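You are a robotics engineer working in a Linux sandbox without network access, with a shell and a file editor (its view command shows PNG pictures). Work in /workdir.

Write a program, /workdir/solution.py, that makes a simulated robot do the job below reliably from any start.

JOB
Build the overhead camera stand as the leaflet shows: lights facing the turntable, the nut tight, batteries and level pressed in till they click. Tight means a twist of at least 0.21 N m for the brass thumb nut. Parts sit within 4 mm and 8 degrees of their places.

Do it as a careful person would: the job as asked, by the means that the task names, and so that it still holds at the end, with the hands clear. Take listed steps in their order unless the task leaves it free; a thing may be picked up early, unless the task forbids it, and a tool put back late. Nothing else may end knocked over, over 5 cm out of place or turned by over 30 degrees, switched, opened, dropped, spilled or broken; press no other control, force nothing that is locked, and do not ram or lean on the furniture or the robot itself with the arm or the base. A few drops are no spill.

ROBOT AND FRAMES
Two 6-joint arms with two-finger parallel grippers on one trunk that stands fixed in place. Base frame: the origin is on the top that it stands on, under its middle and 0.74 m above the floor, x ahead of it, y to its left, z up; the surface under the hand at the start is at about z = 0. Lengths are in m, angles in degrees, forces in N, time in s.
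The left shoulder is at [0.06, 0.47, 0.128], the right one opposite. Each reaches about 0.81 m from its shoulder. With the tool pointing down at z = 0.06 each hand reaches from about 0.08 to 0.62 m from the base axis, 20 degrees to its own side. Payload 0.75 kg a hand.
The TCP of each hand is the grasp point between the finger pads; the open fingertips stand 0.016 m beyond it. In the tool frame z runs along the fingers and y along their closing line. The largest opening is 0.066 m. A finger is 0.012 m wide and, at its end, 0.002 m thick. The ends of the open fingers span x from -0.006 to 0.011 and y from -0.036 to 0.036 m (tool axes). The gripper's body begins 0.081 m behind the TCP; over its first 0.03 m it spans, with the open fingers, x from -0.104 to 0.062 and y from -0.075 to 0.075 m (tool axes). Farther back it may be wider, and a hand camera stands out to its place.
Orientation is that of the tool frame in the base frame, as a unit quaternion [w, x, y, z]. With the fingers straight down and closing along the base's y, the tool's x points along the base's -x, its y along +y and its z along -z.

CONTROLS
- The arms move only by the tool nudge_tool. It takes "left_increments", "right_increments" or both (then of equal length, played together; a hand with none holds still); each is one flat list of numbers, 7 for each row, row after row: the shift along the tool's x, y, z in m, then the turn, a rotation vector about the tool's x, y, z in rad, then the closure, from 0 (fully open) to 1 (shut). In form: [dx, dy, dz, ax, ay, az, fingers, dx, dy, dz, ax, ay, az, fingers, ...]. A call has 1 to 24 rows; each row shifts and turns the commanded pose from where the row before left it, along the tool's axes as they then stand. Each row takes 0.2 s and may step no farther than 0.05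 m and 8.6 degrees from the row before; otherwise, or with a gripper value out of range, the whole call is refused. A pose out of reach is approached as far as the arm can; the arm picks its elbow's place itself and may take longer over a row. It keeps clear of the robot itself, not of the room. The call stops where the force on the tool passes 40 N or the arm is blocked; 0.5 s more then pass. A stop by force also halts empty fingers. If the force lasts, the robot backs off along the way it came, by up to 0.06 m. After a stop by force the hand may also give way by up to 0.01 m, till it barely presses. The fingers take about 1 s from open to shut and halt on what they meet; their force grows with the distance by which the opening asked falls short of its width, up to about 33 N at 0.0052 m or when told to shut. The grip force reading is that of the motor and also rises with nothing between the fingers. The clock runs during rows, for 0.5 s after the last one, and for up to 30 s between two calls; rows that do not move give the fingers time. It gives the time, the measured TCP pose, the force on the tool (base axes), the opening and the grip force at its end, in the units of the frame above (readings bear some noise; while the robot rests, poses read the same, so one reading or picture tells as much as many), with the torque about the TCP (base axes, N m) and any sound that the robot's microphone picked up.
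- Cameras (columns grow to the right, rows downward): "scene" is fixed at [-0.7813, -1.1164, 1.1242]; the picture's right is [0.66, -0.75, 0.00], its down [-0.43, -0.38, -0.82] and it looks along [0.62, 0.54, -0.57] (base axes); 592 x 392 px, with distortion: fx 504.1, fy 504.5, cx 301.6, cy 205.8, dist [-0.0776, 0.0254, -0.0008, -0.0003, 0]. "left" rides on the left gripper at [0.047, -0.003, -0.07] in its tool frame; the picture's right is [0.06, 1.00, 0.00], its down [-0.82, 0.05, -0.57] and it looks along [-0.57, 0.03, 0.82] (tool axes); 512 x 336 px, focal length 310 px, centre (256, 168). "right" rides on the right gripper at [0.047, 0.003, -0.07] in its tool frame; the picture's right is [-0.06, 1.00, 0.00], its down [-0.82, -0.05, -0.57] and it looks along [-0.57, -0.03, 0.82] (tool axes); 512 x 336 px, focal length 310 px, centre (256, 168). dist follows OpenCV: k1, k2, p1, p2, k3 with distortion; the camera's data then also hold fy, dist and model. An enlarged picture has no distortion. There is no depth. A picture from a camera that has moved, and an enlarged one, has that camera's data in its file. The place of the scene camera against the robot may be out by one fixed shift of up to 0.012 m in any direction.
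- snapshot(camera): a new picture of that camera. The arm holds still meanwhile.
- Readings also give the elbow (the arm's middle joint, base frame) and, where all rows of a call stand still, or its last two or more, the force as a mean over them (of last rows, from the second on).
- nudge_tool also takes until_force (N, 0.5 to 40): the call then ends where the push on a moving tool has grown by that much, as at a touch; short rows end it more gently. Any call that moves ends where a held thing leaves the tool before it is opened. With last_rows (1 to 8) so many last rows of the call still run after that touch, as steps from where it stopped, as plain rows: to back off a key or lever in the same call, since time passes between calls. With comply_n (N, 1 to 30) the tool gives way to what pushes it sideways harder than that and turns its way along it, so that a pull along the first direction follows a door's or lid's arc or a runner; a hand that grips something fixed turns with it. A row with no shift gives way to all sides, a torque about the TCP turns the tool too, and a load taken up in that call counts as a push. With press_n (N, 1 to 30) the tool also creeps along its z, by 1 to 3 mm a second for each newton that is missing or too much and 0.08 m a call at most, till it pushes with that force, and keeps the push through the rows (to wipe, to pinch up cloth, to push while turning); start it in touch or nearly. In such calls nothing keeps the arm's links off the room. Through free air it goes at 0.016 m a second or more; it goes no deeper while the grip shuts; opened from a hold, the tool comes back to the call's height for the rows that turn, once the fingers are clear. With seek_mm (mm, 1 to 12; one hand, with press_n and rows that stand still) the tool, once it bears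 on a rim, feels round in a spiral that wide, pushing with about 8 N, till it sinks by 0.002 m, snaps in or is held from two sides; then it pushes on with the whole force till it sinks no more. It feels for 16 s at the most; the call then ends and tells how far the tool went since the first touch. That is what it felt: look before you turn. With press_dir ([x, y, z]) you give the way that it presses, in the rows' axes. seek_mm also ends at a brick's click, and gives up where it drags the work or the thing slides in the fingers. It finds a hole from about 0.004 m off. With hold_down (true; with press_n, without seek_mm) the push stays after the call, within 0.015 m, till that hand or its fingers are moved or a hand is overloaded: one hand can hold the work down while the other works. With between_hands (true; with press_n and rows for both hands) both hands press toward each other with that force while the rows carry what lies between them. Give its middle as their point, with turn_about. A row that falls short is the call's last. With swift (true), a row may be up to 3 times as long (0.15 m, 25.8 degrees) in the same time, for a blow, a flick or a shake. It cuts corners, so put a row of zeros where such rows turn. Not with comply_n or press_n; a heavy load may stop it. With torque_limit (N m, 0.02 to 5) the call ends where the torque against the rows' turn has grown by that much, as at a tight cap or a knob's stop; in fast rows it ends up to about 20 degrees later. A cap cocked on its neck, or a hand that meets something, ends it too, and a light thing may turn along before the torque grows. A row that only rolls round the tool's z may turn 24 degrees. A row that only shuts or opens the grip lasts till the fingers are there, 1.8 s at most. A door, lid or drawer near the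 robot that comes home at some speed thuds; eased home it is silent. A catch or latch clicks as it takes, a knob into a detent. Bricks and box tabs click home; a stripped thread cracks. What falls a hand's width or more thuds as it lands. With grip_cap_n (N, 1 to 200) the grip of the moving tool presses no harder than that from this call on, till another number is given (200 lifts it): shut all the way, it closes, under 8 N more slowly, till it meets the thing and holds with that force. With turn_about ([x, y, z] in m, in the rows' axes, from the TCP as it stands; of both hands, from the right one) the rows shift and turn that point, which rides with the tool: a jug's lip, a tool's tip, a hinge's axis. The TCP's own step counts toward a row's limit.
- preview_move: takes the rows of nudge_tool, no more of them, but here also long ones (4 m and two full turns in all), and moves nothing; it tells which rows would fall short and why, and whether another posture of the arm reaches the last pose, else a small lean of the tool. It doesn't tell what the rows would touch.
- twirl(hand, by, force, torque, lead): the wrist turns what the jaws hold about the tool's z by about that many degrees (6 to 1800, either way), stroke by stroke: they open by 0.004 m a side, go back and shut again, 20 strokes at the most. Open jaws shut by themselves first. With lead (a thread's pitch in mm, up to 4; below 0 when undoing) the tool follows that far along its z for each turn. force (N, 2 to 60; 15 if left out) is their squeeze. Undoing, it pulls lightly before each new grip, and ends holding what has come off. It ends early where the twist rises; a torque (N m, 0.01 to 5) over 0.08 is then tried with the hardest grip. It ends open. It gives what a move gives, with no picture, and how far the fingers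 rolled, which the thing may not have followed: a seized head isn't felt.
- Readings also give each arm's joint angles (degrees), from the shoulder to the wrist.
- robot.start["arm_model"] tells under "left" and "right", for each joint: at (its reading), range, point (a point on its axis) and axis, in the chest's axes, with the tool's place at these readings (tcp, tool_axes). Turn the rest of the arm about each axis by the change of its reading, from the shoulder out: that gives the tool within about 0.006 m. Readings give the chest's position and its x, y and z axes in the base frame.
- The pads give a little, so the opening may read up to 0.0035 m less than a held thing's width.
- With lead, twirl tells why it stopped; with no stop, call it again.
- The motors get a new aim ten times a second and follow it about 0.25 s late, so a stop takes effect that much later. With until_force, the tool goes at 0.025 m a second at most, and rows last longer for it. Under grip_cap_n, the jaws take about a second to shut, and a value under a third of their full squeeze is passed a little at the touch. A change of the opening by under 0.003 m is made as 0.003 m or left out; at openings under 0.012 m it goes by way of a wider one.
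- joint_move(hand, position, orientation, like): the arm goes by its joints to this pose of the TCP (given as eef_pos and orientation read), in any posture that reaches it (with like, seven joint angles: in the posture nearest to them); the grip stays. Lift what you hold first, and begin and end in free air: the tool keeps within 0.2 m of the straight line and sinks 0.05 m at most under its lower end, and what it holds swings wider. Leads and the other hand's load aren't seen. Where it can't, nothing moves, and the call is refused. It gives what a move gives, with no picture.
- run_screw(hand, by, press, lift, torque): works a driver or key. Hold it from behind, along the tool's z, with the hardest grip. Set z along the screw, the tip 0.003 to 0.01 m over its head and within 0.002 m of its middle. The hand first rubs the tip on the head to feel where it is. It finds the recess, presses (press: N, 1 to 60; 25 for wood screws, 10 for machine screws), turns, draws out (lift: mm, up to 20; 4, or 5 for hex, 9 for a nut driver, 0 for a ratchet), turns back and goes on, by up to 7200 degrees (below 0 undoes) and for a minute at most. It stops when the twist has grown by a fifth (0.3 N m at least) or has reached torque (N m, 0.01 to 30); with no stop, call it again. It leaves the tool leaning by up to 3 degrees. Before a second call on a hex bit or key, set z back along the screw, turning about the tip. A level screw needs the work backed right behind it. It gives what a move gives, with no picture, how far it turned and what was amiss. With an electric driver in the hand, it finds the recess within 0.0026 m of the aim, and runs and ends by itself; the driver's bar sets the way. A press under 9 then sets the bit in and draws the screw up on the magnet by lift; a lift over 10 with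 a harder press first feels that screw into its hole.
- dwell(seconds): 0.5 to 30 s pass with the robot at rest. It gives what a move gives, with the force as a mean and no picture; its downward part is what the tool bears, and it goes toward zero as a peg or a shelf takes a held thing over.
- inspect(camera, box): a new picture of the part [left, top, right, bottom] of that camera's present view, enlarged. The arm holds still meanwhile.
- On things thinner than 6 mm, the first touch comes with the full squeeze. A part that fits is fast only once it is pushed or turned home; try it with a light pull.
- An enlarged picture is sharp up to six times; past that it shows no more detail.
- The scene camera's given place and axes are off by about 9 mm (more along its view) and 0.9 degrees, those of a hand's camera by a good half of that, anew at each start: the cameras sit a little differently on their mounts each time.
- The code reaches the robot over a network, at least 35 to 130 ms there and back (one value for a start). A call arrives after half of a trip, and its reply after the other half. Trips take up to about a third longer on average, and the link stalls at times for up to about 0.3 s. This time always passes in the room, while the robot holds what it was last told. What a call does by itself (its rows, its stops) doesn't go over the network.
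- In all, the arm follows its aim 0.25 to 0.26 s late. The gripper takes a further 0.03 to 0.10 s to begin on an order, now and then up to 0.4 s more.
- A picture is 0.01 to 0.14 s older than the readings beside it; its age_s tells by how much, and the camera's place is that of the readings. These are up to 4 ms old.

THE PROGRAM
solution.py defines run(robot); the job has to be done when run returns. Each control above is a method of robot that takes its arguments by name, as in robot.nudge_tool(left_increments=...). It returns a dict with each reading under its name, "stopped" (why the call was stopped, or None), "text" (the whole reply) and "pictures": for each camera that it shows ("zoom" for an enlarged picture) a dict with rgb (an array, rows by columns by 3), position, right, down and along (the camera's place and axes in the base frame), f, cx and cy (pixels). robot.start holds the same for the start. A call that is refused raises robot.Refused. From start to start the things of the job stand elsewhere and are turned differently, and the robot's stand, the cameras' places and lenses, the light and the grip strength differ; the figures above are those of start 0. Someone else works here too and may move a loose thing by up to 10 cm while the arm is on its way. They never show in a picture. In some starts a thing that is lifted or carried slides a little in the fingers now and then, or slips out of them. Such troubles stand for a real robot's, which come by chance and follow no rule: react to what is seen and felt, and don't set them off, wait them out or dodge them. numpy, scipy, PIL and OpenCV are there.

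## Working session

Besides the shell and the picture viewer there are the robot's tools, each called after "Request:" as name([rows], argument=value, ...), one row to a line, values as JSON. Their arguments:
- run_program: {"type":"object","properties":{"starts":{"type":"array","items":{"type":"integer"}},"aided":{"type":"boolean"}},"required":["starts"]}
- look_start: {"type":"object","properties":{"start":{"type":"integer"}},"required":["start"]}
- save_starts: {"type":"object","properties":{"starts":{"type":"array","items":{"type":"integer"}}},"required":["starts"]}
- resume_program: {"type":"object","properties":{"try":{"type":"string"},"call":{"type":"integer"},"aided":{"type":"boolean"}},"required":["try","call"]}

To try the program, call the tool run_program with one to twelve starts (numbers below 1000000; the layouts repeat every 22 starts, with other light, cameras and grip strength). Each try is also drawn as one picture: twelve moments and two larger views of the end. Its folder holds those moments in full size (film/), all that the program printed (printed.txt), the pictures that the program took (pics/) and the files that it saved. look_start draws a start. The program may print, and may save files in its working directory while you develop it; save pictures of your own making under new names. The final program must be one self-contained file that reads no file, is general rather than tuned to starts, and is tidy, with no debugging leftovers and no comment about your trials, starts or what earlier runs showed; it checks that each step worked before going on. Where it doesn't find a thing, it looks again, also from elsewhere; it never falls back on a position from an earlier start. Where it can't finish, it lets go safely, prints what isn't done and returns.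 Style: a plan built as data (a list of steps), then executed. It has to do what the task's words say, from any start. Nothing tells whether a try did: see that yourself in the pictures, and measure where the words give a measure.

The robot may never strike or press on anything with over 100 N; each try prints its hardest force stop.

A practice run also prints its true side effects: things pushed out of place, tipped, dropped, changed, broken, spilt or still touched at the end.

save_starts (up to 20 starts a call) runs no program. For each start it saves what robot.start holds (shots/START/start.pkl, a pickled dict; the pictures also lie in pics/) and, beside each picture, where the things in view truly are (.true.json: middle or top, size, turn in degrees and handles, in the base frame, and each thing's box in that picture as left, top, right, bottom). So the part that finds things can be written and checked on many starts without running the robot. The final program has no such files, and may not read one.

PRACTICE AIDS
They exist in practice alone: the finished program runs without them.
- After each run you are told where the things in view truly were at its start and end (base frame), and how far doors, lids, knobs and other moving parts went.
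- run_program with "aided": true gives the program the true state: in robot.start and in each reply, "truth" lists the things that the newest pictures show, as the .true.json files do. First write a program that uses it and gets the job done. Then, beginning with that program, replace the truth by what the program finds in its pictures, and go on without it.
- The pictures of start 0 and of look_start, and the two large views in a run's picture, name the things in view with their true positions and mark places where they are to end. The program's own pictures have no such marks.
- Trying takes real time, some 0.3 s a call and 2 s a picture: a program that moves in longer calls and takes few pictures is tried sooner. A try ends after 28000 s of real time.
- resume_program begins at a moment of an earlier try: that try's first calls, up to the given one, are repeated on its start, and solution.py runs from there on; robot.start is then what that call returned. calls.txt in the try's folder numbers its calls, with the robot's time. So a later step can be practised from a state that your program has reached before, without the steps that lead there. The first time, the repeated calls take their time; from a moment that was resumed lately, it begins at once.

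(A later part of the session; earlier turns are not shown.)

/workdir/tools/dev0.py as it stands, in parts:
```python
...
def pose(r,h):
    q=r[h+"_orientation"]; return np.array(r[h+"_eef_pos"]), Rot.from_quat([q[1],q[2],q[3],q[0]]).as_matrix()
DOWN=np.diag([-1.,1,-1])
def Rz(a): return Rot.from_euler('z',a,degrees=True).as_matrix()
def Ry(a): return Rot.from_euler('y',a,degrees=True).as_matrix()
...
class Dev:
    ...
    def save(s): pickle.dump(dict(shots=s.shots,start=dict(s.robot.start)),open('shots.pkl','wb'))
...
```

View /workdir/pics/m1.png

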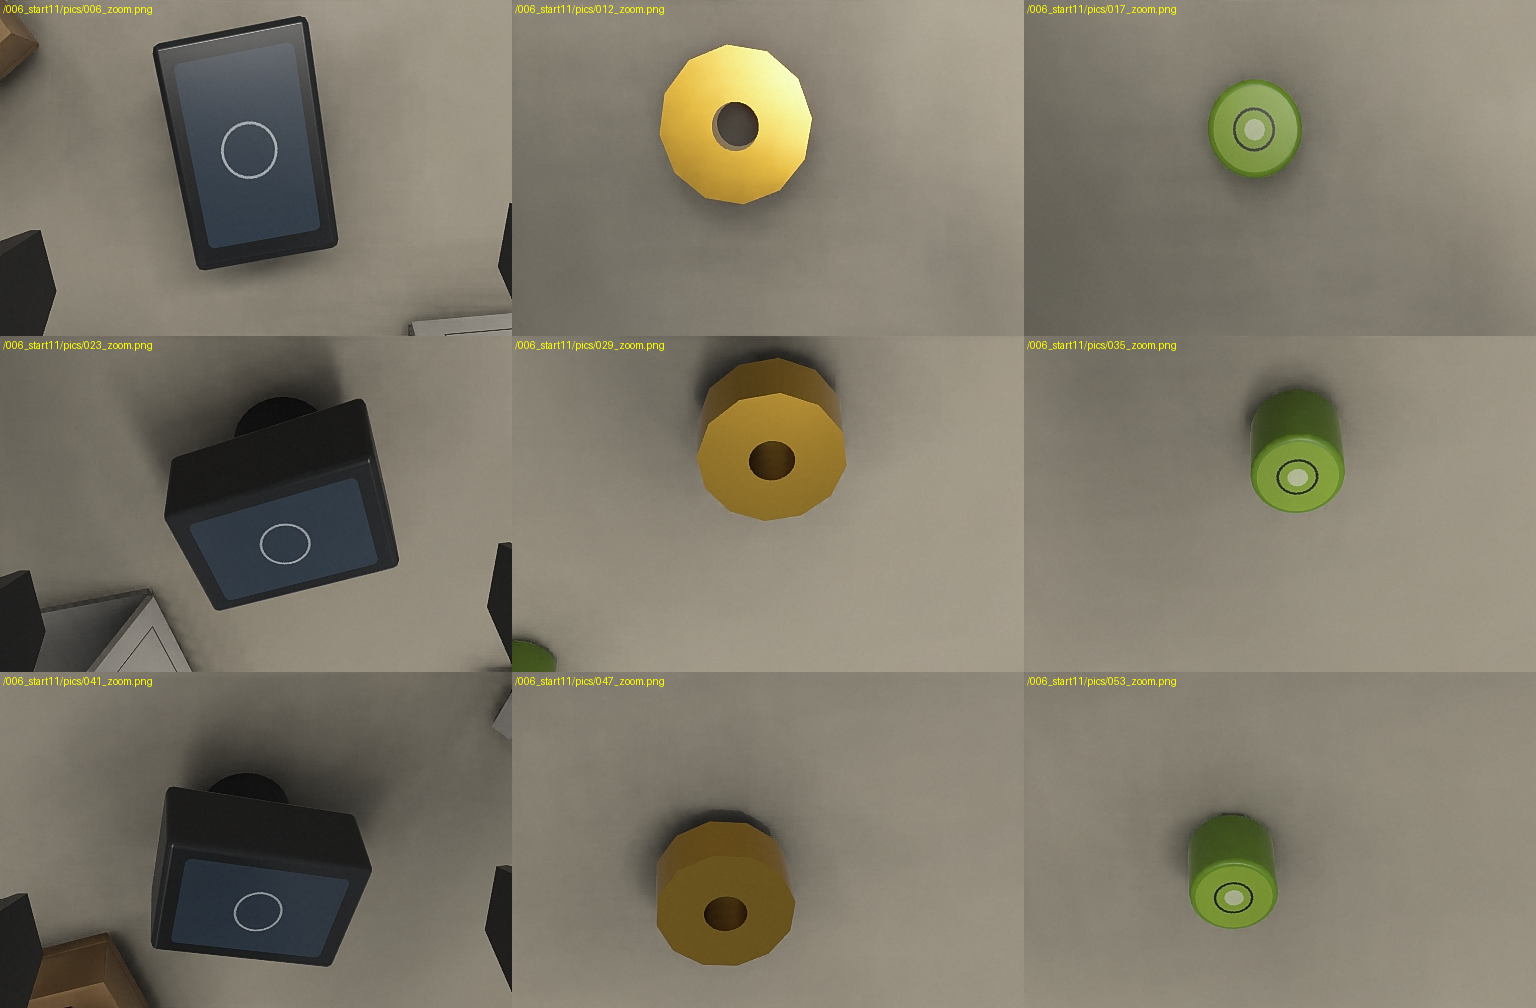

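View /workdir/pics/m2.png

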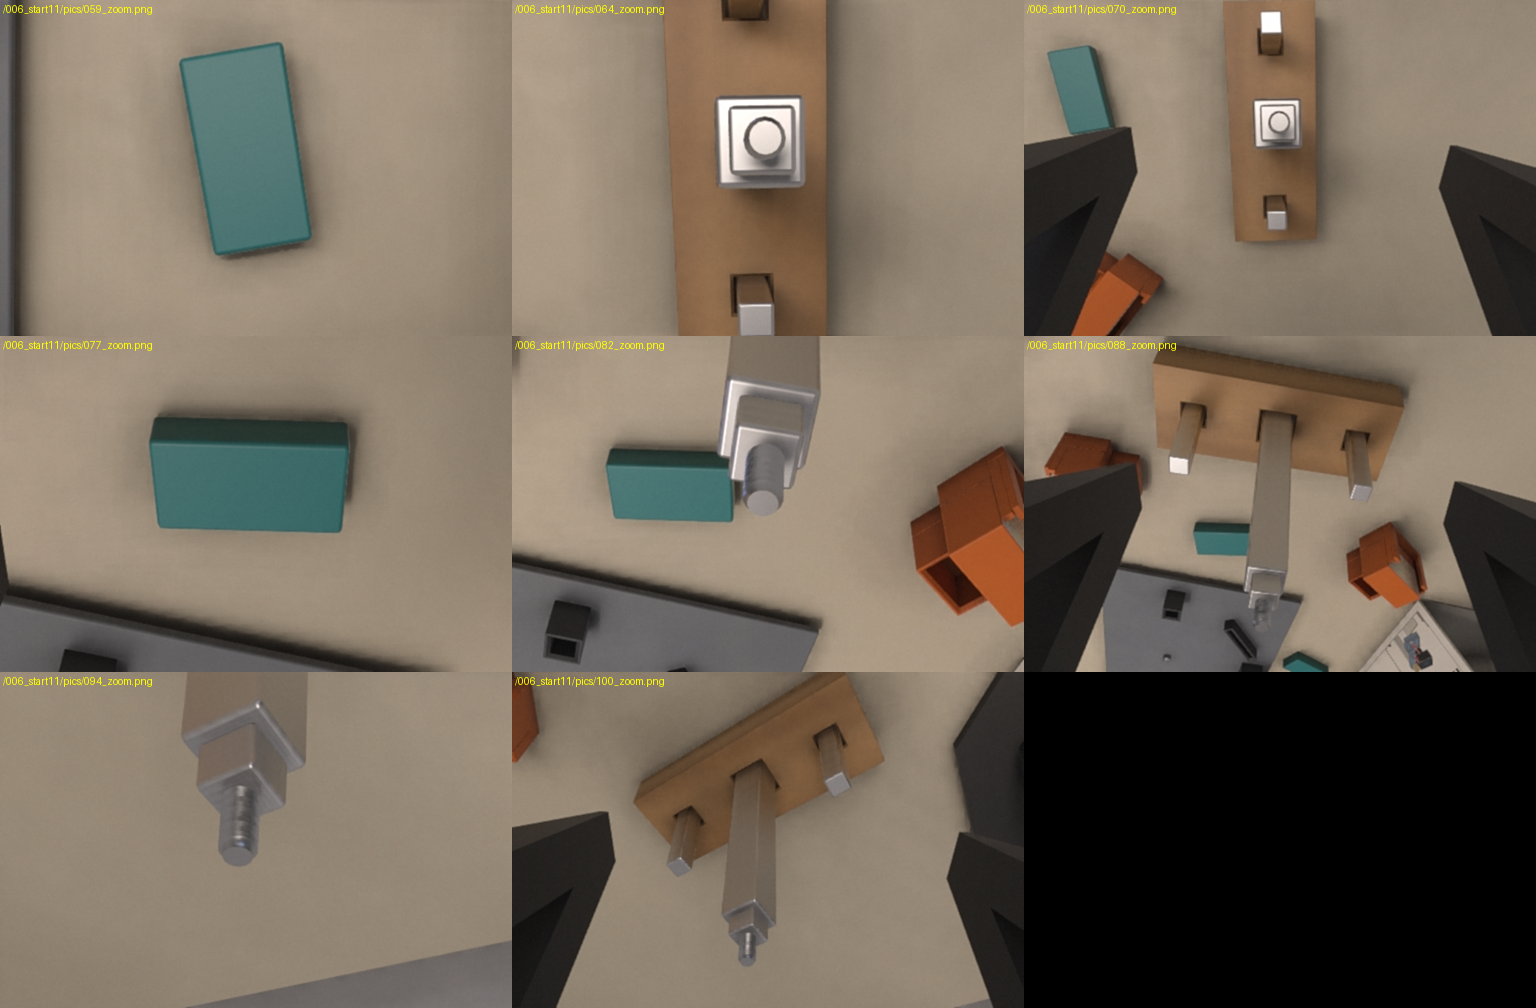

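```bash
cd /workdir && mkdir -p src
cat > src/a_geometry.py <<'EOF'
import itertools
from collections import namedtuple

import cv2
import numpy as np
from scipy.spatial import cKDTree
from scipy.spatial.transform import Rotation

# ---------------------------------------------------------------- rigid motions (mm, degrees)

DEG = np.pi / 180


def unit(v):
    return v / np.maximum(np.linalg.norm(v, axis=-1, keepdims=True), 1e-12)


def shift(x=0.0, y=0.0, z=0.0):
    pose = np.eye(4)
    pose[:3, 3] = x, y, z
    return pose


def turn(axis, degrees):
    """A turn about the axis 'x', 'y' or 'z'."""
    i = "xyz".index(axis)
    j, k = (i + 1) % 3, (i + 2) % 3
    pose = np.eye(4)
    pose[j, j] = pose[k, k] = np.cos(degrees * DEG)
    pose[k, j] = np.sin(degrees * DEG)
    pose[j, k] = -pose[k, j]
    return pose


def motion(step):
    """The pose for a shift step[:3] and a rotation vector step[3:] in degrees."""
    pose = shift(*step[:3])
    pose[:3, :3] = cv2.Rodrigues(np.asarray(step[3:], float) * DEG)[0]
    return pose


def step_of(pose):
    """The inverse of motion()."""
    return np.r_[pose[:3, 3], Rotation.from_matrix(pose[:3, :3]).as_rotvec(degrees=True)]


def inverse(pose):
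    back = np.eye(4)
    back[:3, :3] = pose[:3, :3].T
    back[:3, 3] = -pose[:3, :3].T @ pose[:3, 3]
    return back


def carry(pose, points):
    return points @ pose[:3, :3].T + pose[:3, 3]


def gap_between(a, b):
    """Distance and angle between two poses."""
    step = step_of(inverse(a) @ b)
    return np.linalg.norm(step[:3]), np.linalg.norm(step[3:])


def heading(pose):
    return np.arctan2(pose[1, 0], pose[0, 0]) / DEG


def lean(pose):
    return np.arccos(np.clip(pose[2, 2], -1, 1)) / DEG


def adjoint(pose):
    """Maps a small step in a frame's own axes to the same step in the outer frame."""
    rot, (x, y, z) = pose[:3, :3], pose[:3, 3]
    out = np.zeros((6, 6))
    out[:3, :3] = out[3:, 3:] = rot
    out[:3, 3:] = np.array([[0, -z, y], [z, 0, -x], [-y, x, 0]]) @ rot * DEG
    return out
EOF
cat > src/c_shapes.py <<'EOF'
# ---------------------------------------------------------------- solids and their edges

Edges = namedtuple("Edges", "point along face_a face_b fillet line length")


def join_edges(parts):
    lines = np.cumsum([0] + [e.line.max(initial=-1) + 1 for e in parts])
    parts = [e._replace(line=e.line + first) for e, first in zip(parts, lines)]
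    return Edges(*(np.concatenate(field) for field in zip(*parts)))


def pick_edges(edges, keep):
    return Edges(*(field[keep] for field in edges))


def straight_edge(start, end, face_a, face_b, fillet, spacing):
    length = np.linalg.norm(end - start)
    count = int(np.clip(round(length / spacing + 0.013), 3, 120))
    share = (np.arange(count)[:, None] + 0.5) / count
    ones = np.ones((count, 1))
    return Edges(start + share * (end - start), ones * unit(end - start), ones * face_a, ones * face_b,
                 np.full(count, float(fillet)), np.zeros(count, int), np.full(count, length / count))


class Solid:
    """A convex prism between two outlines, or an upright cylinder, less its holes."""

    def __init__(self, low, high, radius=0.0, holes=(), fillet=0.0):
        self.low, self.high = np.array(low, float), np.array(high, float)
        self.radius, self.holes, self.fillet = radius, holes, fillet
        if radius:
            self.normals = np.array([[0, 0, -1.0], [0, 0, 1.0]])
            self.offsets = np.array([-self.low[2], self.high[2]])
            return
        low, high = self.low, self.high
        ahead = np.roll(low, -1, 0) + np.roll(high, -1, 0) - low - high
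        normals = np.vstack([np.cross(ahead, high - low), np.cross(low[1] - low[0], low[2] - low[1]),
                             np.cross(high[1] - high[0], high[2] - high[1])])
        anchors = np.vstack([low, low[:1], high[:1]])
        outward = np.sign(np.sum(normals * (anchors - (low + high).mean(0) / 2), 1))
        self.normals = unit(normals) * outward[:, None]
        self.offsets = np.sum(self.normals * anchors, 1)

    def outside(self, points):
        """Roughly how far points lie outside, holes not counted; below zero inside."""
        depth = (points @ self.normals.T - self.offsets).max(-1)
        if self.radius:
            depth = np.maximum(depth, np.linalg.norm(points[..., :2] - self.low[:2], axis=-1) - self.radius)
        return depth

    def distance(self, points):
        depth = self.outside(points)
        for hole in self.holes:
            depth = np.maximum(depth, -hole.outside(points))
        return depth

    def span(self, starts, rays):
        """Where rays enter and leave, in ray lengths."""
        rate = rays @ self.normals.T
        rate[np.abs(rate) < 1e-9] = 1e-9
        cross = (self.offsets - starts @ self.normals.T) / rate
        enter, leave = np.where(rate < 0, cross, -9).max(1), np.where(rate > 0, cross, 9).min(1)
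        if self.radius:
            off, flat = starts[:, :2] - self.low[:2], rays[:, :2]
            a, b = np.sum(flat * flat, 1) + 1e-9, np.sum(off * flat, 1)
            square = b * b - a * (np.sum(off * off, 1) - self.radius ** 2)
            root = np.sqrt(np.maximum(square, 0))
            enter = np.maximum(enter, np.where(square > 0, (-b - root) / a, 9))
            leave = np.minimum(leave, (-b + root) / a)
        return enter, leave

    def blocks(self, starts, rays):
        enter, leave = self.span(starts, rays)
        enter, leave = np.maximum(enter, 0), np.minimum(leave, 1)
        blocked = leave > enter + 2e-4
        for hole in self.holes:
            first, last = hole.span(starts, rays)
            blocked &= (first > enter + 2e-4) | (last < leave - 2e-4)
        return blocked

    def edges(self, spacing):
        if self.radius:
            count = 8 * max(3, round(2 * np.pi * self.radius / spacing / 8))
            angle = 2 * np.pi * (np.arange(count) + 0.5) / count
            out = np.c_[np.cos(angle), np.sin(angle), np.zeros(count)]
            return [Edges(end + self.radius * out, np.cross([0, 0, 1], out), out, np.tile(cap, (count, 1)),
                          np.full(count, float(self.fillet)), np.arange(count) * 8 // count,
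                          np.full(count, 2 * np.pi * self.radius / count))
                    for end, cap in zip((self.low, self.high), self.normals)]
        found, sides = [], len(self.low)
        for i in range(sides):
            j = (i + 1) % sides
            for start, end, other in ((self.low[i], self.low[j], sides), (self.high[i], self.high[j], sides + 1),
                                      (self.low[j], self.high[j], j)):
                found.append(straight_edge(start, end, self.normals[i], self.normals[other], self.fillet, spacing))
        return found

    def hole_edges(self, spacing):
        """The rims and inner corners of the holes."""
        found = []
        for hole in self.holes:
            low, high = hole.low.copy(), hole.high.copy()
            low[..., 2] = np.maximum(low[..., 2], self.low[..., 2].min())
            high[..., 2] = np.minimum(high[..., 2], self.high[..., 2].max())
            found += Solid(low, high, hole.radius).edges(spacing)
        return found

    def flanks(self, eye, spacing):
        """A cylinder's two outline edges as seen from eye."""
        off = np.r_[eye[:2] - self.low[:2], 0]
        away = np.linalg.norm(off)
        if away < 1.05 * self.radius:
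            return []
        cos = self.radius / away
        outs = [cos * off / away + side * np.sqrt(1 - cos ** 2) * np.cross([0, 0, 1], off / away) for side in (-1, 1)]
        return [straight_edge(self.low + self.radius * out, self.high + self.radius * out, out, out, 0, spacing)
                for out in outs]


def prism(outline, z, at=(0, 0), yaw=0, **more):
    place = shift(*at) @ turn("z", yaw)
    return Solid(*(carry(place, np.c_[outline, np.full(len(outline), level)]) for level in z), **more)


def box(wide, deep, z, **more):
    return prism(np.array([[-1, -1], [1, -1], [1, 1], [-1, 1]]) * [wide / 2, deep / 2], z, **more)


def cylinder(diameter, z, at=(0, 0), **more):
    return Solid([*at, z[0]], [*at, z[1]], diameter / 2, **more)


def socket(wide, deep, wall, z, floor=None, **place):
    """A box with a pocket of the given width and depth, open at the top."""
    hole = box(wide, deep, (z[0] if floor is None else floor, z[1] + 9), **place)
    return box(wide + 2 * wall, deep + 2 * wall, z, holes=[hole], **place)


class Shape:
    """A union of solids, with the points of its true edges."""

    def __init__(self, *solids, spacing=1.0, marks=()):
        self.solids, self.spacing = solids, spacing
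        self.candidates = join_edges([e for s in solids for e in s.edges(spacing) + s.hole_edges(spacing)])
        self.edges = self.true_edges(self.candidates)
        if marks:
            self.edges = join_edges([self.edges, *marks])
        self.low, self.high = self.candidates.point.min(0), self.candidates.point.max(0)
        self.middle, self.reach = (self.low + self.high) / 2, np.linalg.norm(self.high - self.low) / 2
        self.corners = np.array(list(itertools.product(*zip(self.low, self.high))))

    def distance(self, points):
        return np.min([s.distance(points) for s in self.solids], 0)

    def true_edges(self, edges):
        """Keeps points where one or three of the four quadrants are filled, and turns their faces outward."""
        signs = np.array([[1, 1], [1, -1], [-1, 1], [-1, -1]])
        out_a, out_b = unit(np.cross(edges.face_b, edges.along)), unit(np.cross(edges.face_a, edges.along))
        out_a *= np.sign(np.sum(out_a * edges.face_a, 1))[:, None]
        out_b *= np.sign(np.sum(out_b * edges.face_b, 1))[:, None]
        filled = np.array([self.distance(edges.point + 0.15 * (a * out_a + b * out_b)) < 0 for a, b in signs]).T
        convex, concave = filled.sum(1) == 1, filled.sum(1) == 3
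        outward = np.where(convex[:, None], -signs[filled.argmax(1)], signs[filled.argmin(1)])
        edges = edges._replace(face_a=edges.face_a * outward[:, :1], face_b=edges.face_b * outward[:, 1:],
                               fillet=np.where(convex, edges.fillet, 0))
        return pick_edges(edges, convex | concave)

    def facing(self, eye):
        """The edges that face eye, moved to where their rounding makes them appear, and which are outlines."""
        edges = join_edges([self.edges] + [e for s in self.solids if s.radius for e in s.flanks(eye, self.spacing)])
        ray = unit(eye - edges.point)
        sees_a, sees_b = np.sum(ray * edges.face_a, 1) > -1e-6, np.sum(ray * edges.face_b, 1) > -1e-6
        outline = (sees_a != sees_b) | (np.sum(edges.face_a * edges.face_b, 1) > 0.999)
        out = edges.face_a + edges.face_b
        across = unit(np.cross(ray, edges.along))
        across *= np.sign(np.sum(across * out, 1))[:, None]
        surface = np.where(outline[:, None], across, unit(out))
        shown = edges.point + edges.fillet[:, None] * (surface - out)
        return edges, shown, outline, sees_a | sees_b

    def blocks(self, starts, rays):
        blocked = np.zeros(len(starts), bool)
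        share = np.clip(np.sum((self.middle - starts) * rays, 1) / np.sum(rays * rays, 1), 0, 1)
        near = np.linalg.norm(starts + share[:, None] * rays - self.middle, axis=1) < self.reach
        if near.any():
            blocked[near] = np.any([s.blocks(starts[near], rays[near]) for s in self.solids], 0)
        return blocked
EOF
python3 - <<'EOF'
import pickle,numpy as np
d=pickle.load(open('/workdir/runs/005_start4/shots.pkl','rb'))
for i,s in enumerate(d['shots'][:6]): print(i,s['tag'],s['box'],s['pic']['f'],s['pic']['cx'],s['pic']['cy'],s['pic']['position'],s['pic']['rgb'].dtype)
from PIL import Image
ims=[d['shots'][i]['pic']['rgb'] for i in (0,1,13,25)]
M=np.vstack([np.hstack(ims[:2]),np.hstack(ims[2:])]).astype(float)
M=(255*(M/255)**0.6).astype(np.uint8)
Image.fromarray(M).resize((1536,1008),Image.BICUBIC).save('/workdir/pics/m1.png')
EOF
```

```text
0 base None 310.3 256.0 168.0 [0.2996 0.1772 0.3323] uint8
1 base [np.float64(89.27122365500372), 0, np.float64(399.2712236550037), np.float64(205.96535892383702)] 508.6 275.7 275.4 [0.2995 0.1773 0.3322] uint8
2 arm None 310.3 256.0 168.0 [0.2922 0.4114 0.2305] uint8
3 arm [np.float64(121.50089437041079), np.float64(15.230549609776034), np.float64(375.1372580067744), np.float64(184.3214587006851)] 616.9 271.9 304.2 [0.2921 0.4114 0.2303] uint8
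4 light1 None 310.3 256.0 168.0 [0.3924 0.602  0.2293] uint8
5 light1 [np.float64(143.08291303967172), np.float64(27.82851110754646), np.float64(352.33291303967167), np.float64(167.32851110754643)] 744.7 276.4 338.4 [0.3924 0.602  0.229 ] uint8
```

View /workdir/pics/m1.png

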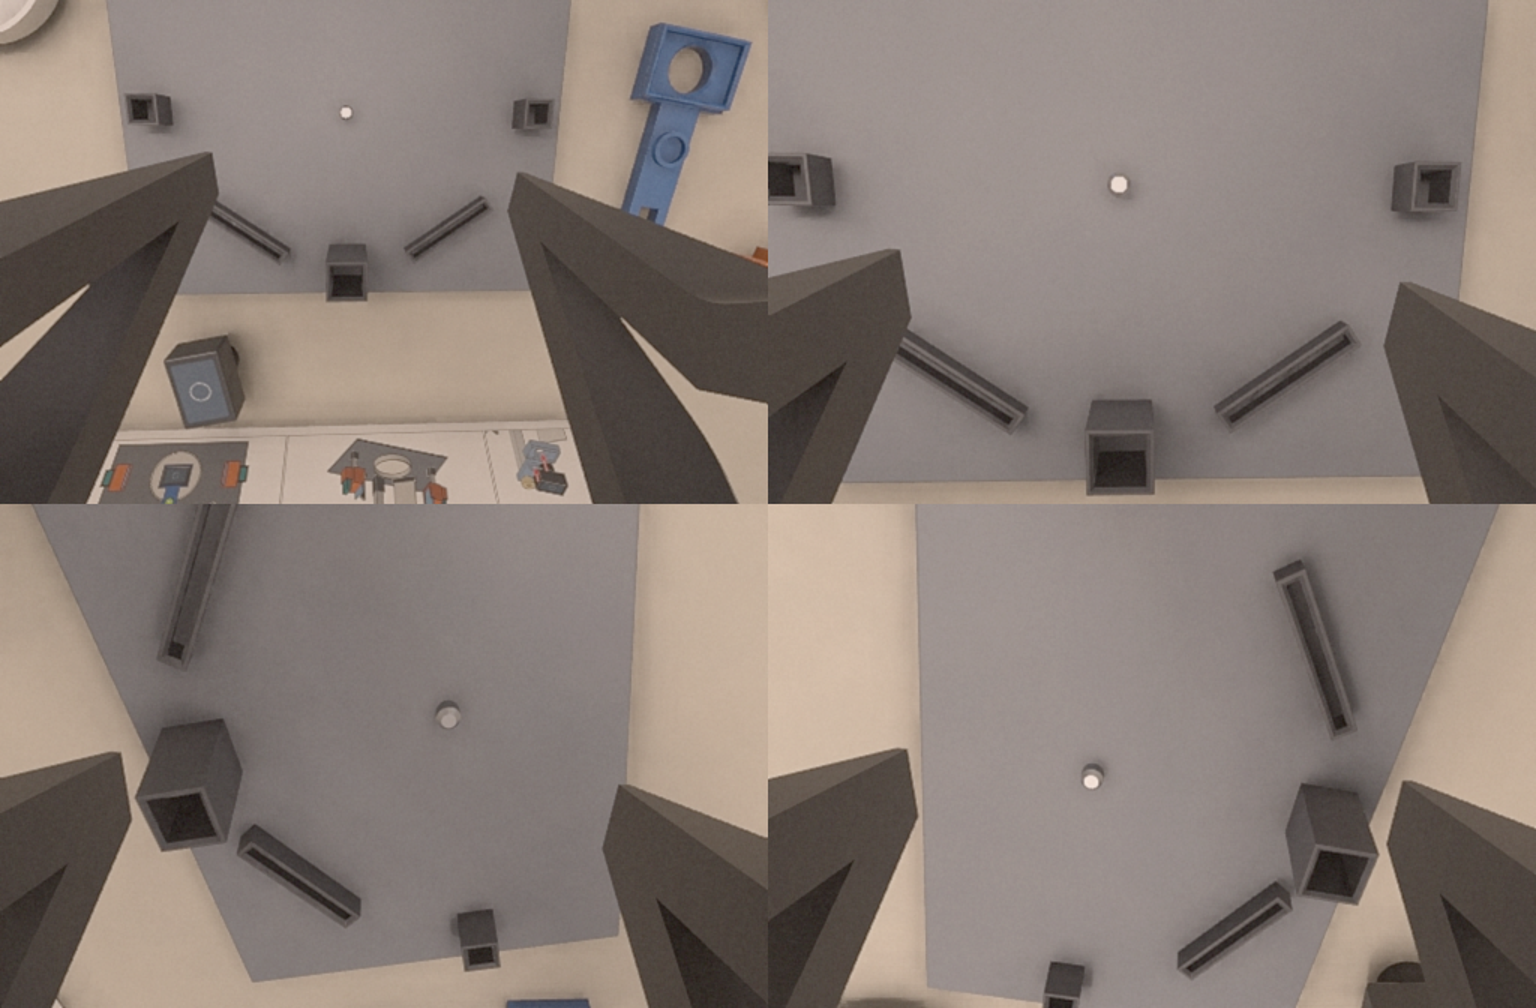

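```bash
cd /workdir && cat > src/e_vision.py <<'EOF'
# ---------------------------------------------------------------- pictures and model fitting

DIRECTIONS = 12


class Picture:
    """An undistorted picture. told is the camera's pose as the robot gives it."""

    def __init__(self, data):
        self.rgb = np.asarray(data["rgb"])
        self.f, self.centre = data["f"], np.array([data["cx"], data["cy"]]) - 0.5
        self.size = np.array(self.rgb.shape[1::-1])
        self.told = shift(*np.array(data["position"]) * 1000)
        self.told[:3, :3] = Rotation.from_matrix(np.c_[data["right"], data["down"], data["along"]]).as_matrix()
        self.smooth = cv2.GaussianBlur(16 * np.sqrt(self.rgb.astype(np.float32) + 12), (0, 0), 0.7)
        self._distances = None

    def project(self, points):
        return self.centre + self.f * points[..., :2] / np.maximum(points[..., 2:], 1)

    def rays(self, pixels):
        return np.concatenate([(pixels - self.centre) / self.f, np.ones(pixels.shape[:-1] + (1,))], -1)

    def shows(self, pixels, margin=0):
        return np.all((pixels >= margin) & (pixels <= self.size - 1 - margin), -1)

    def colours(self, pixels):
        """The smoothed colours at pixels of shape (rows, columns, 2)."""
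        return cv2.remap(self.smooth, pixels.astype(np.float32), None, cv2.INTER_CUBIC, borderMode=cv2.BORDER_REPLICATE)

    def distances(self):
        """For each direction of an edge's normal, every pixel's distance from the nearest such edge."""
        if self._distances is None:
            soft = cv2.GaussianBlur(self.smooth, (0, 0), 0.9)
            dx, dy = cv2.Scharr(soft, -1, 1, 0), cv2.Scharr(soft, -1, 0, 1)
            xx, xy, yy = (dx * dx).mean(2), (dx * dy).mean(2), (dy * dy).mean(2)
            angle, steep = 0.5 * np.arctan2(2 * xy, xx - yy), np.sqrt(xx + yy)
            noise = max(np.percentile(steep, 35), 5)
            thin = cv2.Canny((steep * np.cos(angle)).astype(np.int16), (steep * np.sin(angle)).astype(np.int16),
                             2.5 * noise, 4.5 * noise, L2gradient=True) > 0
            off = [np.abs((angle * DIRECTIONS / np.pi - k + DIRECTIONS / 2) % DIRECTIONS - DIRECTIONS / 2)
                   for k in range(DIRECTIONS)]
            self._distances = np.array([cv2.distanceTransform((~(thin & (o < 1.3))).astype(np.uint8), cv2.DIST_L2, 3)
                                        for o in off])
        return self._distances


class Frame:
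    """A pose to be estimated, with its doubt beforehand: spreads or a covariance, in its own axes."""

    def __init__(self, pose, doubt=None):
        self.pose, self.expected = pose.copy(), pose.copy()
        self.free = doubt is not None
        if self.free:
            doubt = np.asarray(doubt, float)
            self.doubt = np.diag(np.maximum(doubt, 1e-3) ** 2) if doubt.ndim == 1 else doubt
            self.cov = self.doubt


Trace = namedtuple("Trace", "point along pixel normal weight line outline index")


class Sighting:
    """A shape at a frame, as one picture shows it. Without an eye, the frame is given from the camera."""

    def __init__(self, picture, shape, frame, eye=None, fitted=True):
        self.picture, self.shape, self.frame, self.eye, self.fitted = picture, shape, frame, eye, fitted
        self.trace, self.support, self.seen = None, 0.0, 0.0

    def pose(self):
        return self.frame.pose if self.eye is None else inverse(self.eye.pose) @ self.frame.pose

    def find_trace(self, others=()):
        """Works out which of the shape's edge points show in the picture."""
        pose, picture = self.pose(), self.picture
        eye = inverse(pose)[:3, 3]
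        edges, shown, outline, faces = self.shape.facing(eye)
        ahead = carry(pose, shown)
        index = np.flatnonzero(faces & (ahead[:, 2] > 15) & picture.shows(picture.project(ahead), 3))
        starts = edges.point[index] + 0.12 * (edges.face_a + edges.face_b)[index]
        hidden = self.shape.blocks(starts, eye - starts)
        for other in others:
            if other is not self and other.picture is picture:
                back = inverse(other.pose())
                starts_there = carry(back @ pose, starts + 0.3 * unit(eye - starts))
                hidden |= other.shape.blocks(starts_there, back[:3, 3] - starts_there)
        index = index[~hidden]
        pixel = picture.project(ahead[index])
        run = 10 * (picture.project(carry(pose, shown[index] + 0.1 * edges.along[index])) - pixel)
        normal = unit(run)[:, ::-1] * [1, -1]
        weight = np.linalg.norm(run, axis=1) * edges.length[index]
        line, outline = edges.line[index], outline[index]
        if len(index) > 1:
            a, b = cKDTree(pixel).query_pairs(np.clip(np.median(weight), 3.0, 8.0), output_type="ndarray").T
            crowded = ((line[a] != line[b]) & (np.abs(np.sum(normal[a] * normal[b], 1)) > 0.95)
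                       & (np.abs(np.sum((pixel[a] - pixel[b]) * normal[a], 1)) < 2.6)
                       & (np.linalg.norm(shown[index[a]] - shown[index[b]], axis=1) > 1.2 * self.shape.spacing))
            close = np.zeros(len(index), bool)
            close[a[crowded]] = close[b[crowded]] = True
            weight = weight * np.where(close, np.where(outline, 0.3, 0.1), 1)
        self.trace = Trace(shown[index], edges.along[index], pixel, normal, weight, line, outline, index)
        return self.trace

    def match(self, radius):
        """For each traced point, how far along its normal the picture's edge lies, and how clear that edge is."""
        trace = self.trace
        pixel = self.picture.project(carry(self.pose(), trace.point))
        reach = int(radius * 2) + 4
        across = np.arange(-reach, reach + 1) / 2
        centres = pixel[:, None] + across[:, None] * trace.normal[:, None]
        side = (trace.normal[:, ::-1] * [1, -1] * np.clip(trace.weight, 0.5, 6)[:, None] / 3)[:, None]
        profile = sum(self.picture.colours(centres + k * side) for k in (-1, 0, 1)) / 3
        slope = profile[:, 2:] - profile[:, :-2]
        total, count = slope.copy(), np.ones(len(slope))
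        for k in range(1, int(np.clip(5 / np.median(trace.weight), 1, 4)) + 1):
            joined = (trace.line[k:] == trace.line[:-k]) & (trace.index[k:] - trace.index[:-k] == k)
            total[k:] += slope[:-k] * joined[:, None, None]
            total[:-k] += slope[k:] * joined[:, None, None]
            count[k:] += joined
            count[:-k] += joined
        steep = np.sqrt(np.mean(total ** 2, 2)) / count[:, None]
        before, here, after = steep[:, :-2], steep[:, 1:-1], steep[:, 2:]
        offset = across[2:-2] + 0.25 * (before - after) / np.minimum(before - 2 * here + after, -1e-6)
        clear = np.where((here >= before) & (here > after), here ** 2 / (here ** 2 + 1.2 ** 2), 0)
        best = np.argmax(clear * np.sqrt(here) * np.exp(-2 * (across[2:-2] / radius) ** 2), 1)
        rows = np.arange(len(best))
        return np.clip(offset[rows, best], -radius - 1, radius + 1), clear[rows, best]

    def slopes(self):
        """How each traced point moves along its normal with the frame's and the eye's six coordinates."""
        pose, trace = self.pose(), self.trace
        ahead = carry(pose, trace.point)
        push = np.c_[trace.normal, -np.sum(trace.normal * ahead[:, :2], 1) / ahead[:, 2]] * self.picture.f / ahead[:, 2:]
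        own = push @ pose[:3, :3]
        return np.c_[own, np.cross(trace.point, own) * DEG], -np.c_[push, np.cross(ahead, push) * DEG]

    def weights(self, offset, clear, tolerance):
        """Inverse variances of the matches; the points of one edge count for little more than one."""
        trace = self.trace
        weight = trace.weight * clear * np.where(trace.outline, 1, 0.6) / (1 + (offset / tolerance) ** 2) ** 2
        length = np.bincount(trace.line, trace.weight)[trace.line]
        spread = np.hypot(0.25, 0.08 * self.picture.f / carry(self.pose(), trace.point)[:, 2])
        return weight / (20 + length / 2) / spread ** 2

    def likeness(self, poses, blur):
        """For poses in the camera's frame, the length of traced edge that lies on like edges of the picture."""
        trace, picture = self.trace, self.picture
        some = slice(None, None, max(1, len(trace.point) // 220))
        pixel = picture.project(np.einsum("kij,nj->kni", poses[:, :3, :3], trace.point[some], optimize=True)
                                + poses[:, None, :3, 3])
        way = np.round(np.arctan2(trace.normal[some, 1], trace.normal[some, 0]) * DIRECTIONS / np.pi).astype(int)
        column, row = np.clip(np.round(pixel), 0, picture.size - 1).astype(int).transpose(2, 0, 1)
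        near = 1 / (1 + (picture.distances()[way % DIRECTIONS, row, column] / blur) ** 2)
        return np.where(picture.shows(pixel), near, 0.2) @ trace.weight[some] * some.step


def motions(steps):
    poses = np.tile(np.eye(4), (len(steps), 1, 1))
    poses[:, :3, :3] = Rotation.from_rotvec(steps[:, 3:], degrees=True).as_matrix()
    poses[:, :3, 3] = steps[:, :3]
    return poses


def search(frame, sightings, tries=700):
    """Moves one frame, within its doubt, to where the pictures' edges agree best with the shapes."""
    rng = np.random.default_rng(0)
    mine = [s for s in sightings if s.fitted and frame in (s.frame, s.eye) and len(s.find_trace(sightings).point) > 3]
    if not mine:
        return
    root = np.linalg.cholesky(frame.doubt)
    sway = max(np.sqrt(np.average(np.sum((s.slopes()[s.eye is frame] @ root) ** 2, 1), weights=s.trace.weight))
               for s in mine)
    length = sum(s.trace.weight.sum() for s in mine)
    home = np.linalg.solve(root, step_of(inverse(frame.expected) @ frame.pose))
    guesses, width = np.vstack([home, 1.3 * rng.standard_normal((3 * tries, 6))]), 0.6
    while True:
        blur, poses = max(1.2, 0.5 * width * sway), frame.expected @ motions(guesses @ root.T)
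        score = -0.003 * length * np.sum(guesses ** 2, 1)
        for s in mine:
            if s.eye is frame:
                score += s.likeness(np.linalg.inv(poses) @ s.frame.pose, blur)
            else:
                score += s.likeness(poses if s.eye is None else inverse(s.eye.pose) @ poses, blur)
        order = np.argsort(-score)
        if width * sway < 1.0:
            frame.pose = poses[order[0]]
            return
        elite, width = guesses[order[:tries // 14]], 0.6 * width
        parents = elite[rng.integers(len(elite), size=(3, tries))]
        mixed = parents[0] + rng.uniform(0, 0.7, (tries, 1)) * (parents[1] - parents[2])
        guesses = np.vstack([elite, mixed + 0.6 * width * rng.standard_normal((tries, 6))])


def refine(sightings, radii=(5, 4, 3, 2.5, 2, 2)):
    """Adjusts all free frames together so that the shapes' edges lie on the pictures' edges."""
    fitted = [s for s in sightings if s.fitted]
    frames = list(dict.fromkeys(f for s in fitted for f in (s.eye, s.frame) if f is not None and f.free))
    place = {frame: slice(6 * i, 6 * i + 6) for i, frame in enumerate(frames)}
    for round_, radius in enumerate(radii):
        normal, pull = np.zeros((6 * len(frames),) * 2), np.zeros(6 * len(frames))
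        for frame, at in place.items():
            normal[at, at] = np.linalg.inv(frame.doubt)
            pull[at] = normal[at, at] @ step_of(inverse(frame.pose) @ frame.expected)
        for s in fitted:
            if round_ in (0, len(radii) // 2):
                s.find_trace(sightings)
            s.seen, s.support = s.trace.weight.sum(), 0.0
            if len(s.trace.point) < 4:
                continue
            offset, clear = s.match(radius)
            s.support = np.average(clear / (1 + (offset / 1.2) ** 4), weights=s.trace.weight)
            weight, slope = s.weights(offset, clear, 0.6 * radius), np.zeros((len(offset), len(pull)))
            for frame, block in zip((s.frame, s.eye), s.slopes()):
                if frame in place:
                    slope[:, place[frame]] = block
            normal += slope.T @ (slope * weight[:, None])
            pull += slope.T @ (weight * offset)
        cov = np.linalg.inv(normal)
        for frame, at in place.items():
            frame.pose, frame.cov = frame.pose @ motion((cov @ pull)[at]), cov[at, at]
EOF
cat > src/b_kinematics.py <<'EOF'
# ---------------------------------------------------------------- arm kinematics

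UPPER_ARM, ELBOW_OFFSET, FOREARM, HAND_LENGTH = 300.0, 60.0, 300.0, 200.0
DOWN = turn("y", 180)


def pose_from_reading(reading, hand):
    w, x, y, z = reading[hand + "_orientation"]
    pose = shift(*np.array(reading[hand + "_eef_pos"]) * 1000)
    pose[:3, :3] = Rotation.from_quat([x, y, z, w]).as_matrix()
    return pose


class Kinematics:
    """Six joints: waist, shoulder, elbow, forearm roll, wrist pitch and wrist roll."""

    JOINTS = [0, 1, 3, 4, 5, 6]

    def __init__(self, start, hand):
        model = start["arm_model"][hand]
        self.shoulder = (np.array(start["chest position"]) + model["point"][1]) * 1000
        self.sense = np.array([model["axis"][0][2], 1, 1] * 2)[[0, 1, 2, 3, 4, 0]]
        self.limits = np.array(model["range"])[self.JOINTS]

    def chain(self, joints):
        """The frames after each joint, and last the tool's."""
        q, pose, frames = joints * self.sense, shift(*self.shoulder), []
        links = (shift(), shift(), shift(ELBOW_OFFSET, 0, UPPER_ARM), shift(z=FOREARM), shift(), shift())
        for link, axis, angle in zip(links, "zyyzyz", q):
            pose = pose @ link @ turn(axis, angle)
            frames.append(pose)
        return frames + [pose @ shift(z=HAND_LENGTH)]

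    def forward(self, joints):
        return self.chain(joints)[-1]

    def jacobian(self, joints):
        """The tool's step in its own axes for a degree of each joint."""
        *frames, tool = self.chain(joints)
        back = inverse(tool)
        return np.array([adjoint(back @ frame)[:, 3 + "xyz".index(axis)]
                         for frame, axis in zip(frames, "zyyzyz")]).T * self.sense

    def solve(self, pose):
        """The joints for a tool pose with the elbow up and the wrist bent forward, or None."""
        x, y, z = pose[:3, 3] - HAND_LENGTH * pose[:3, 2] - self.shoulder
        upper, out, far = np.hypot(UPPER_ARM, ELBOW_OFFSET), np.hypot(x, y), np.sqrt(x * x + y * y + z * z)
        bend = (far ** 2 - upper ** 2 - FOREARM ** 2) / (2 * upper * FOREARM)
        if abs(bend) >= 1:
            return None
        bend, crook = np.arccos(bend), np.arctan2(ELBOW_OFFSET, UPPER_ARM)
        rise = np.arctan2(out, z) - np.arctan2(FOREARM * np.sin(bend), upper + FOREARM * np.cos(bend))
        waist, shoulder, elbow = np.array([np.arctan2(y, x), rise - crook, bend + crook]) / DEG
        wrist = (turn("z", waist) @ turn("y", shoulder + elbow))[:3, :3].T @ pose[:3, :3]
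        rest = np.array([np.arctan2(wrist[1, 2], wrist[0, 2]), np.arccos(np.clip(wrist[2, 2], -1, 1)),
                         np.arctan2(wrist[2, 1], -wrist[2, 0])]) / DEG
        return np.r_[waist, shoulder, elbow, rest] * self.sense

    def leeway(self, joints):
        """Degrees left to the nearest joint stop, stretched elbow or straight wrist."""
        if joints is None:
            return -1.0
        return min(np.min(joints - self.limits[:, 0]), np.min(self.limits[:, 1] - joints),
                   (joints[2] - 24) / 2, (joints[4] - 12) / 2, 110 - abs(joints[3]), 150 - abs(joints[0]))
EOF
cat > tools/core.py <<'EOF'
"""dev: load src modules (a..upto) into one namespace"""
import glob, os, pickle, sys, json
import numpy as np, cv2
from PIL import Image
np.set_printoptions(precision=2,suppress=True,linewidth=200)
for _f in sorted(glob.glob('/workdir/src/[a-z]_*.py')):
    exec(compile(open(_f).read(),_f,'exec'),globals())
def overlay(pic, sightings, scale=2, gamma=0.6, crop=None):
    im=(255*(pic.rgb/255.)**gamma).astype(np.uint8)
    im=cv2.resize(im,None,fx=scale,fy=scale,interpolation=cv2.INTER_CUBIC)
    cols=[(255,0,0),(0,255,0),(0,120,255),(255,255,0),(255,0,255),(0,255,255)]
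    k=0
    for s in sightings:
        if s.picture is not pic or not s.fitted: continue
        t=s.find_trace(sightings)
        for u,v in t.pixel:
            x,y=int((u+.5)*scale),int((v+.5)*scale)
            im[y:y+1,x:x+1]=cols[k%6]
            if scale>=2: im[y:y+2,x:x+2]=cols[k%6]
        k+=1
    return im
def sheet(ims,out,cols=3,labels=None,scale=1.0):
    h=max(i.shape[0] for i in ims); w=max(i.shape[1] for i in ims)
    M=np.zeros((h*((len(ims)+cols-1)//cols),w*cols,3),np.uint8)
    for k,i in enumerate(ims):
        i=np.ascontiguousarray(i).copy()
        if labels: cv2.putText(i,str(labels[k]),(4,16),cv2.FONT_HERSHEY_SIMPLEX,0.5,(255,255,0),1,cv2.LINE_AA)
        M[(k//cols)*h:(k//cols)*h+i.shape[0],(k%cols)*w:(k%cols)*w+i.shape[1]]=i
    if scale!=1: M=cv2.resize(M,None,fx=scale,fy=scale,interpolation=cv2.INTER_AREA)
    Image.fromarray(M).save(out if '/' in out else '/workdir/pics/'+out)
EOF
cat > /tmp/t1.py <<'EOF'
import sys; sys.path.insert(0,'/workdir/tools')
from core import *
d=pickle.load(open('/workdir/runs/006_start11/shots.pkl','rb'))
for s in d['shots'][::6]:
    h=s['cam']; K=Kinematics(d['start'],h); r=s['reading']
    q=np.array(r[h+'_joint angles'])[K.JOINTS]; T=pose_from_reading(r,h)
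    print(h,q,step_of(inverse(K.forward(q))@T),K.solve(T)-q, step_of(inverse(T)@Picture(s['pic']).told))
# rough triangulation of base features
d=pickle.load(open('/workdir/runs/005_start4/shots.pkl','rb'))
p=Picture(d['shots'][0]['pic'])
obj=np.array([[150,-102.5,11],[150,102.5,11]])
def back(p,uv,z,T):
    r=T[:3,:3]@p.rays(np.array(uv,float)); return T[:3,3]+r*(z-T[2,3])/r[2]
for n,uv,z in (('pin',(346,113),20),('sockL',(139,110),35),('sockR',(539,114),35),('col',(347,286),61),('slot a',(408,255),22),('slot b',(486,203),22),('edge',(347,292),11),('er',(565,60),11),('el',(116,60),11)):
    print(n,back(p,np.array(uv)/1.5,z,p.told))
EOF
python3 /tmp/t1.py
```

```text
right [ 25.3  28.5  67.4   9.7 101.5  26. ] [ 0.53 -0.65 -0.44  0.08 -0.05  0.14] [-0.01 -0.16  0.13 -0.1   0.01  0.11] [ 46.76   2.93 -69.84 -26.86 -28.51  90.26]
right [ 17.8   2.6 106.   15.7  64.5 -68.2] [ 0.3   0.28 -0.28  0.05 -0.    0.13] [-0.02 -0.11  0.1  -0.02 -0.03  0.12] [ 47.59   2.63 -69.52 -26.85 -28.54  90.22]
right [ 44.4  18.3  83.8 -13.1  83.4 115.8] [-0.19 -0.75 -0.29  0.06 -0.07  0.13] [ 0.04 -0.09  0.09 -0.04  0.1   0.18] [ 47.03   3.04 -69.65 -26.88 -28.58  90.19]
left [35.9  4.3 96.1 11.  95.5 35.4] [ 0.57  0.32  0.15 -0.06  0.03 -0.03] [ 0.03 -0.08  0.11 -0.02  0.04  0.05] [ 48.25  -2.94 -68.93 -28.02 -26.53  83.72]
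left [ 25.  -25.3 129.2  12.7  67.5 -59. ] [ 0.31 -0.16 -0.25 -0.   -0.02 -0.23] [-0.07 -0.09  0.04  0.02  0.05  0.17] [ 48.52  -3.22 -68.83 -28.08 -26.61  83.76]
left [ 56.9 -17.2 107.6 -27.7 102.9 113.8] [-0.16  0.46 -0.1   0.05  0.03  0.05] [ 0.02 -0.12  0.07  0.01  0.   -0.05] [ 48.48  -2.91 -69.03 -28.06 -26.42  83.61]
right [ 63.8  42.1  16.6   9.9 125.1  65.5] [-0.17 -0.11 -0.29  0.   -0.04  0.05] [-0.01  0.22 -0.49 -0.02  0.25  0.07] [ 46.59   2.77 -69.11 -26.78 -28.61  90.28]
right [ 69.5  47.6  14.7 -13.1 116.8 -85. ] [-0.28  0.12 -0.09 -0.02 -0.06 -0.04] [ 0.01  0.   -0.02  0.07  0.03 -0.  ] [ 47.52   2.81 -69.81 -26.85 -28.49  90.31]
right [  62.4   12.    81.5    4.    60.6 -175.2] [-0.32 -0.23 -0.5   0.07 -0.08  0.06] [-0.   -0.06  0.    0.08  0.13  0.02] [ 47.21   3.18 -69.7  -26.94 -28.47  90.32]
left [ 57.2  -5.3 109.7  11.4  60.6 -30.9] [ 0.37 -0.28 -0.75  0.02 -0.1  -0.04] [-0.04 -0.19  0.11  0.08  0.01 -0.02] [ 48.33  -3.11 -68.78 -28.09 -26.48  83.71]
left [ 67.7  26.   54.6 -18.3  99.3 -79.3] [-0.28 -0.47 -0.14  0.04 -0.14  0.05] [-0.01 -0.09  0.12  0.15 -0.02 -0.02] [ 47.9   -3.05 -69.28 -28.   -26.41  83.62]
pin [292.96 166.    20.  ]
sockL [299.46  42.95  35.  ]
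sockR [286.22 286.04  35.  ]
col [395.73 172.37  61.  ]
slot a [384.77 212.92  22.  ]
slot b [345.49 263.16  22.  ]
edge [418.08 171.67  11.  ]
er [250.42 306.9   11.  ]
el [270.01  20.1   11.  ]
```

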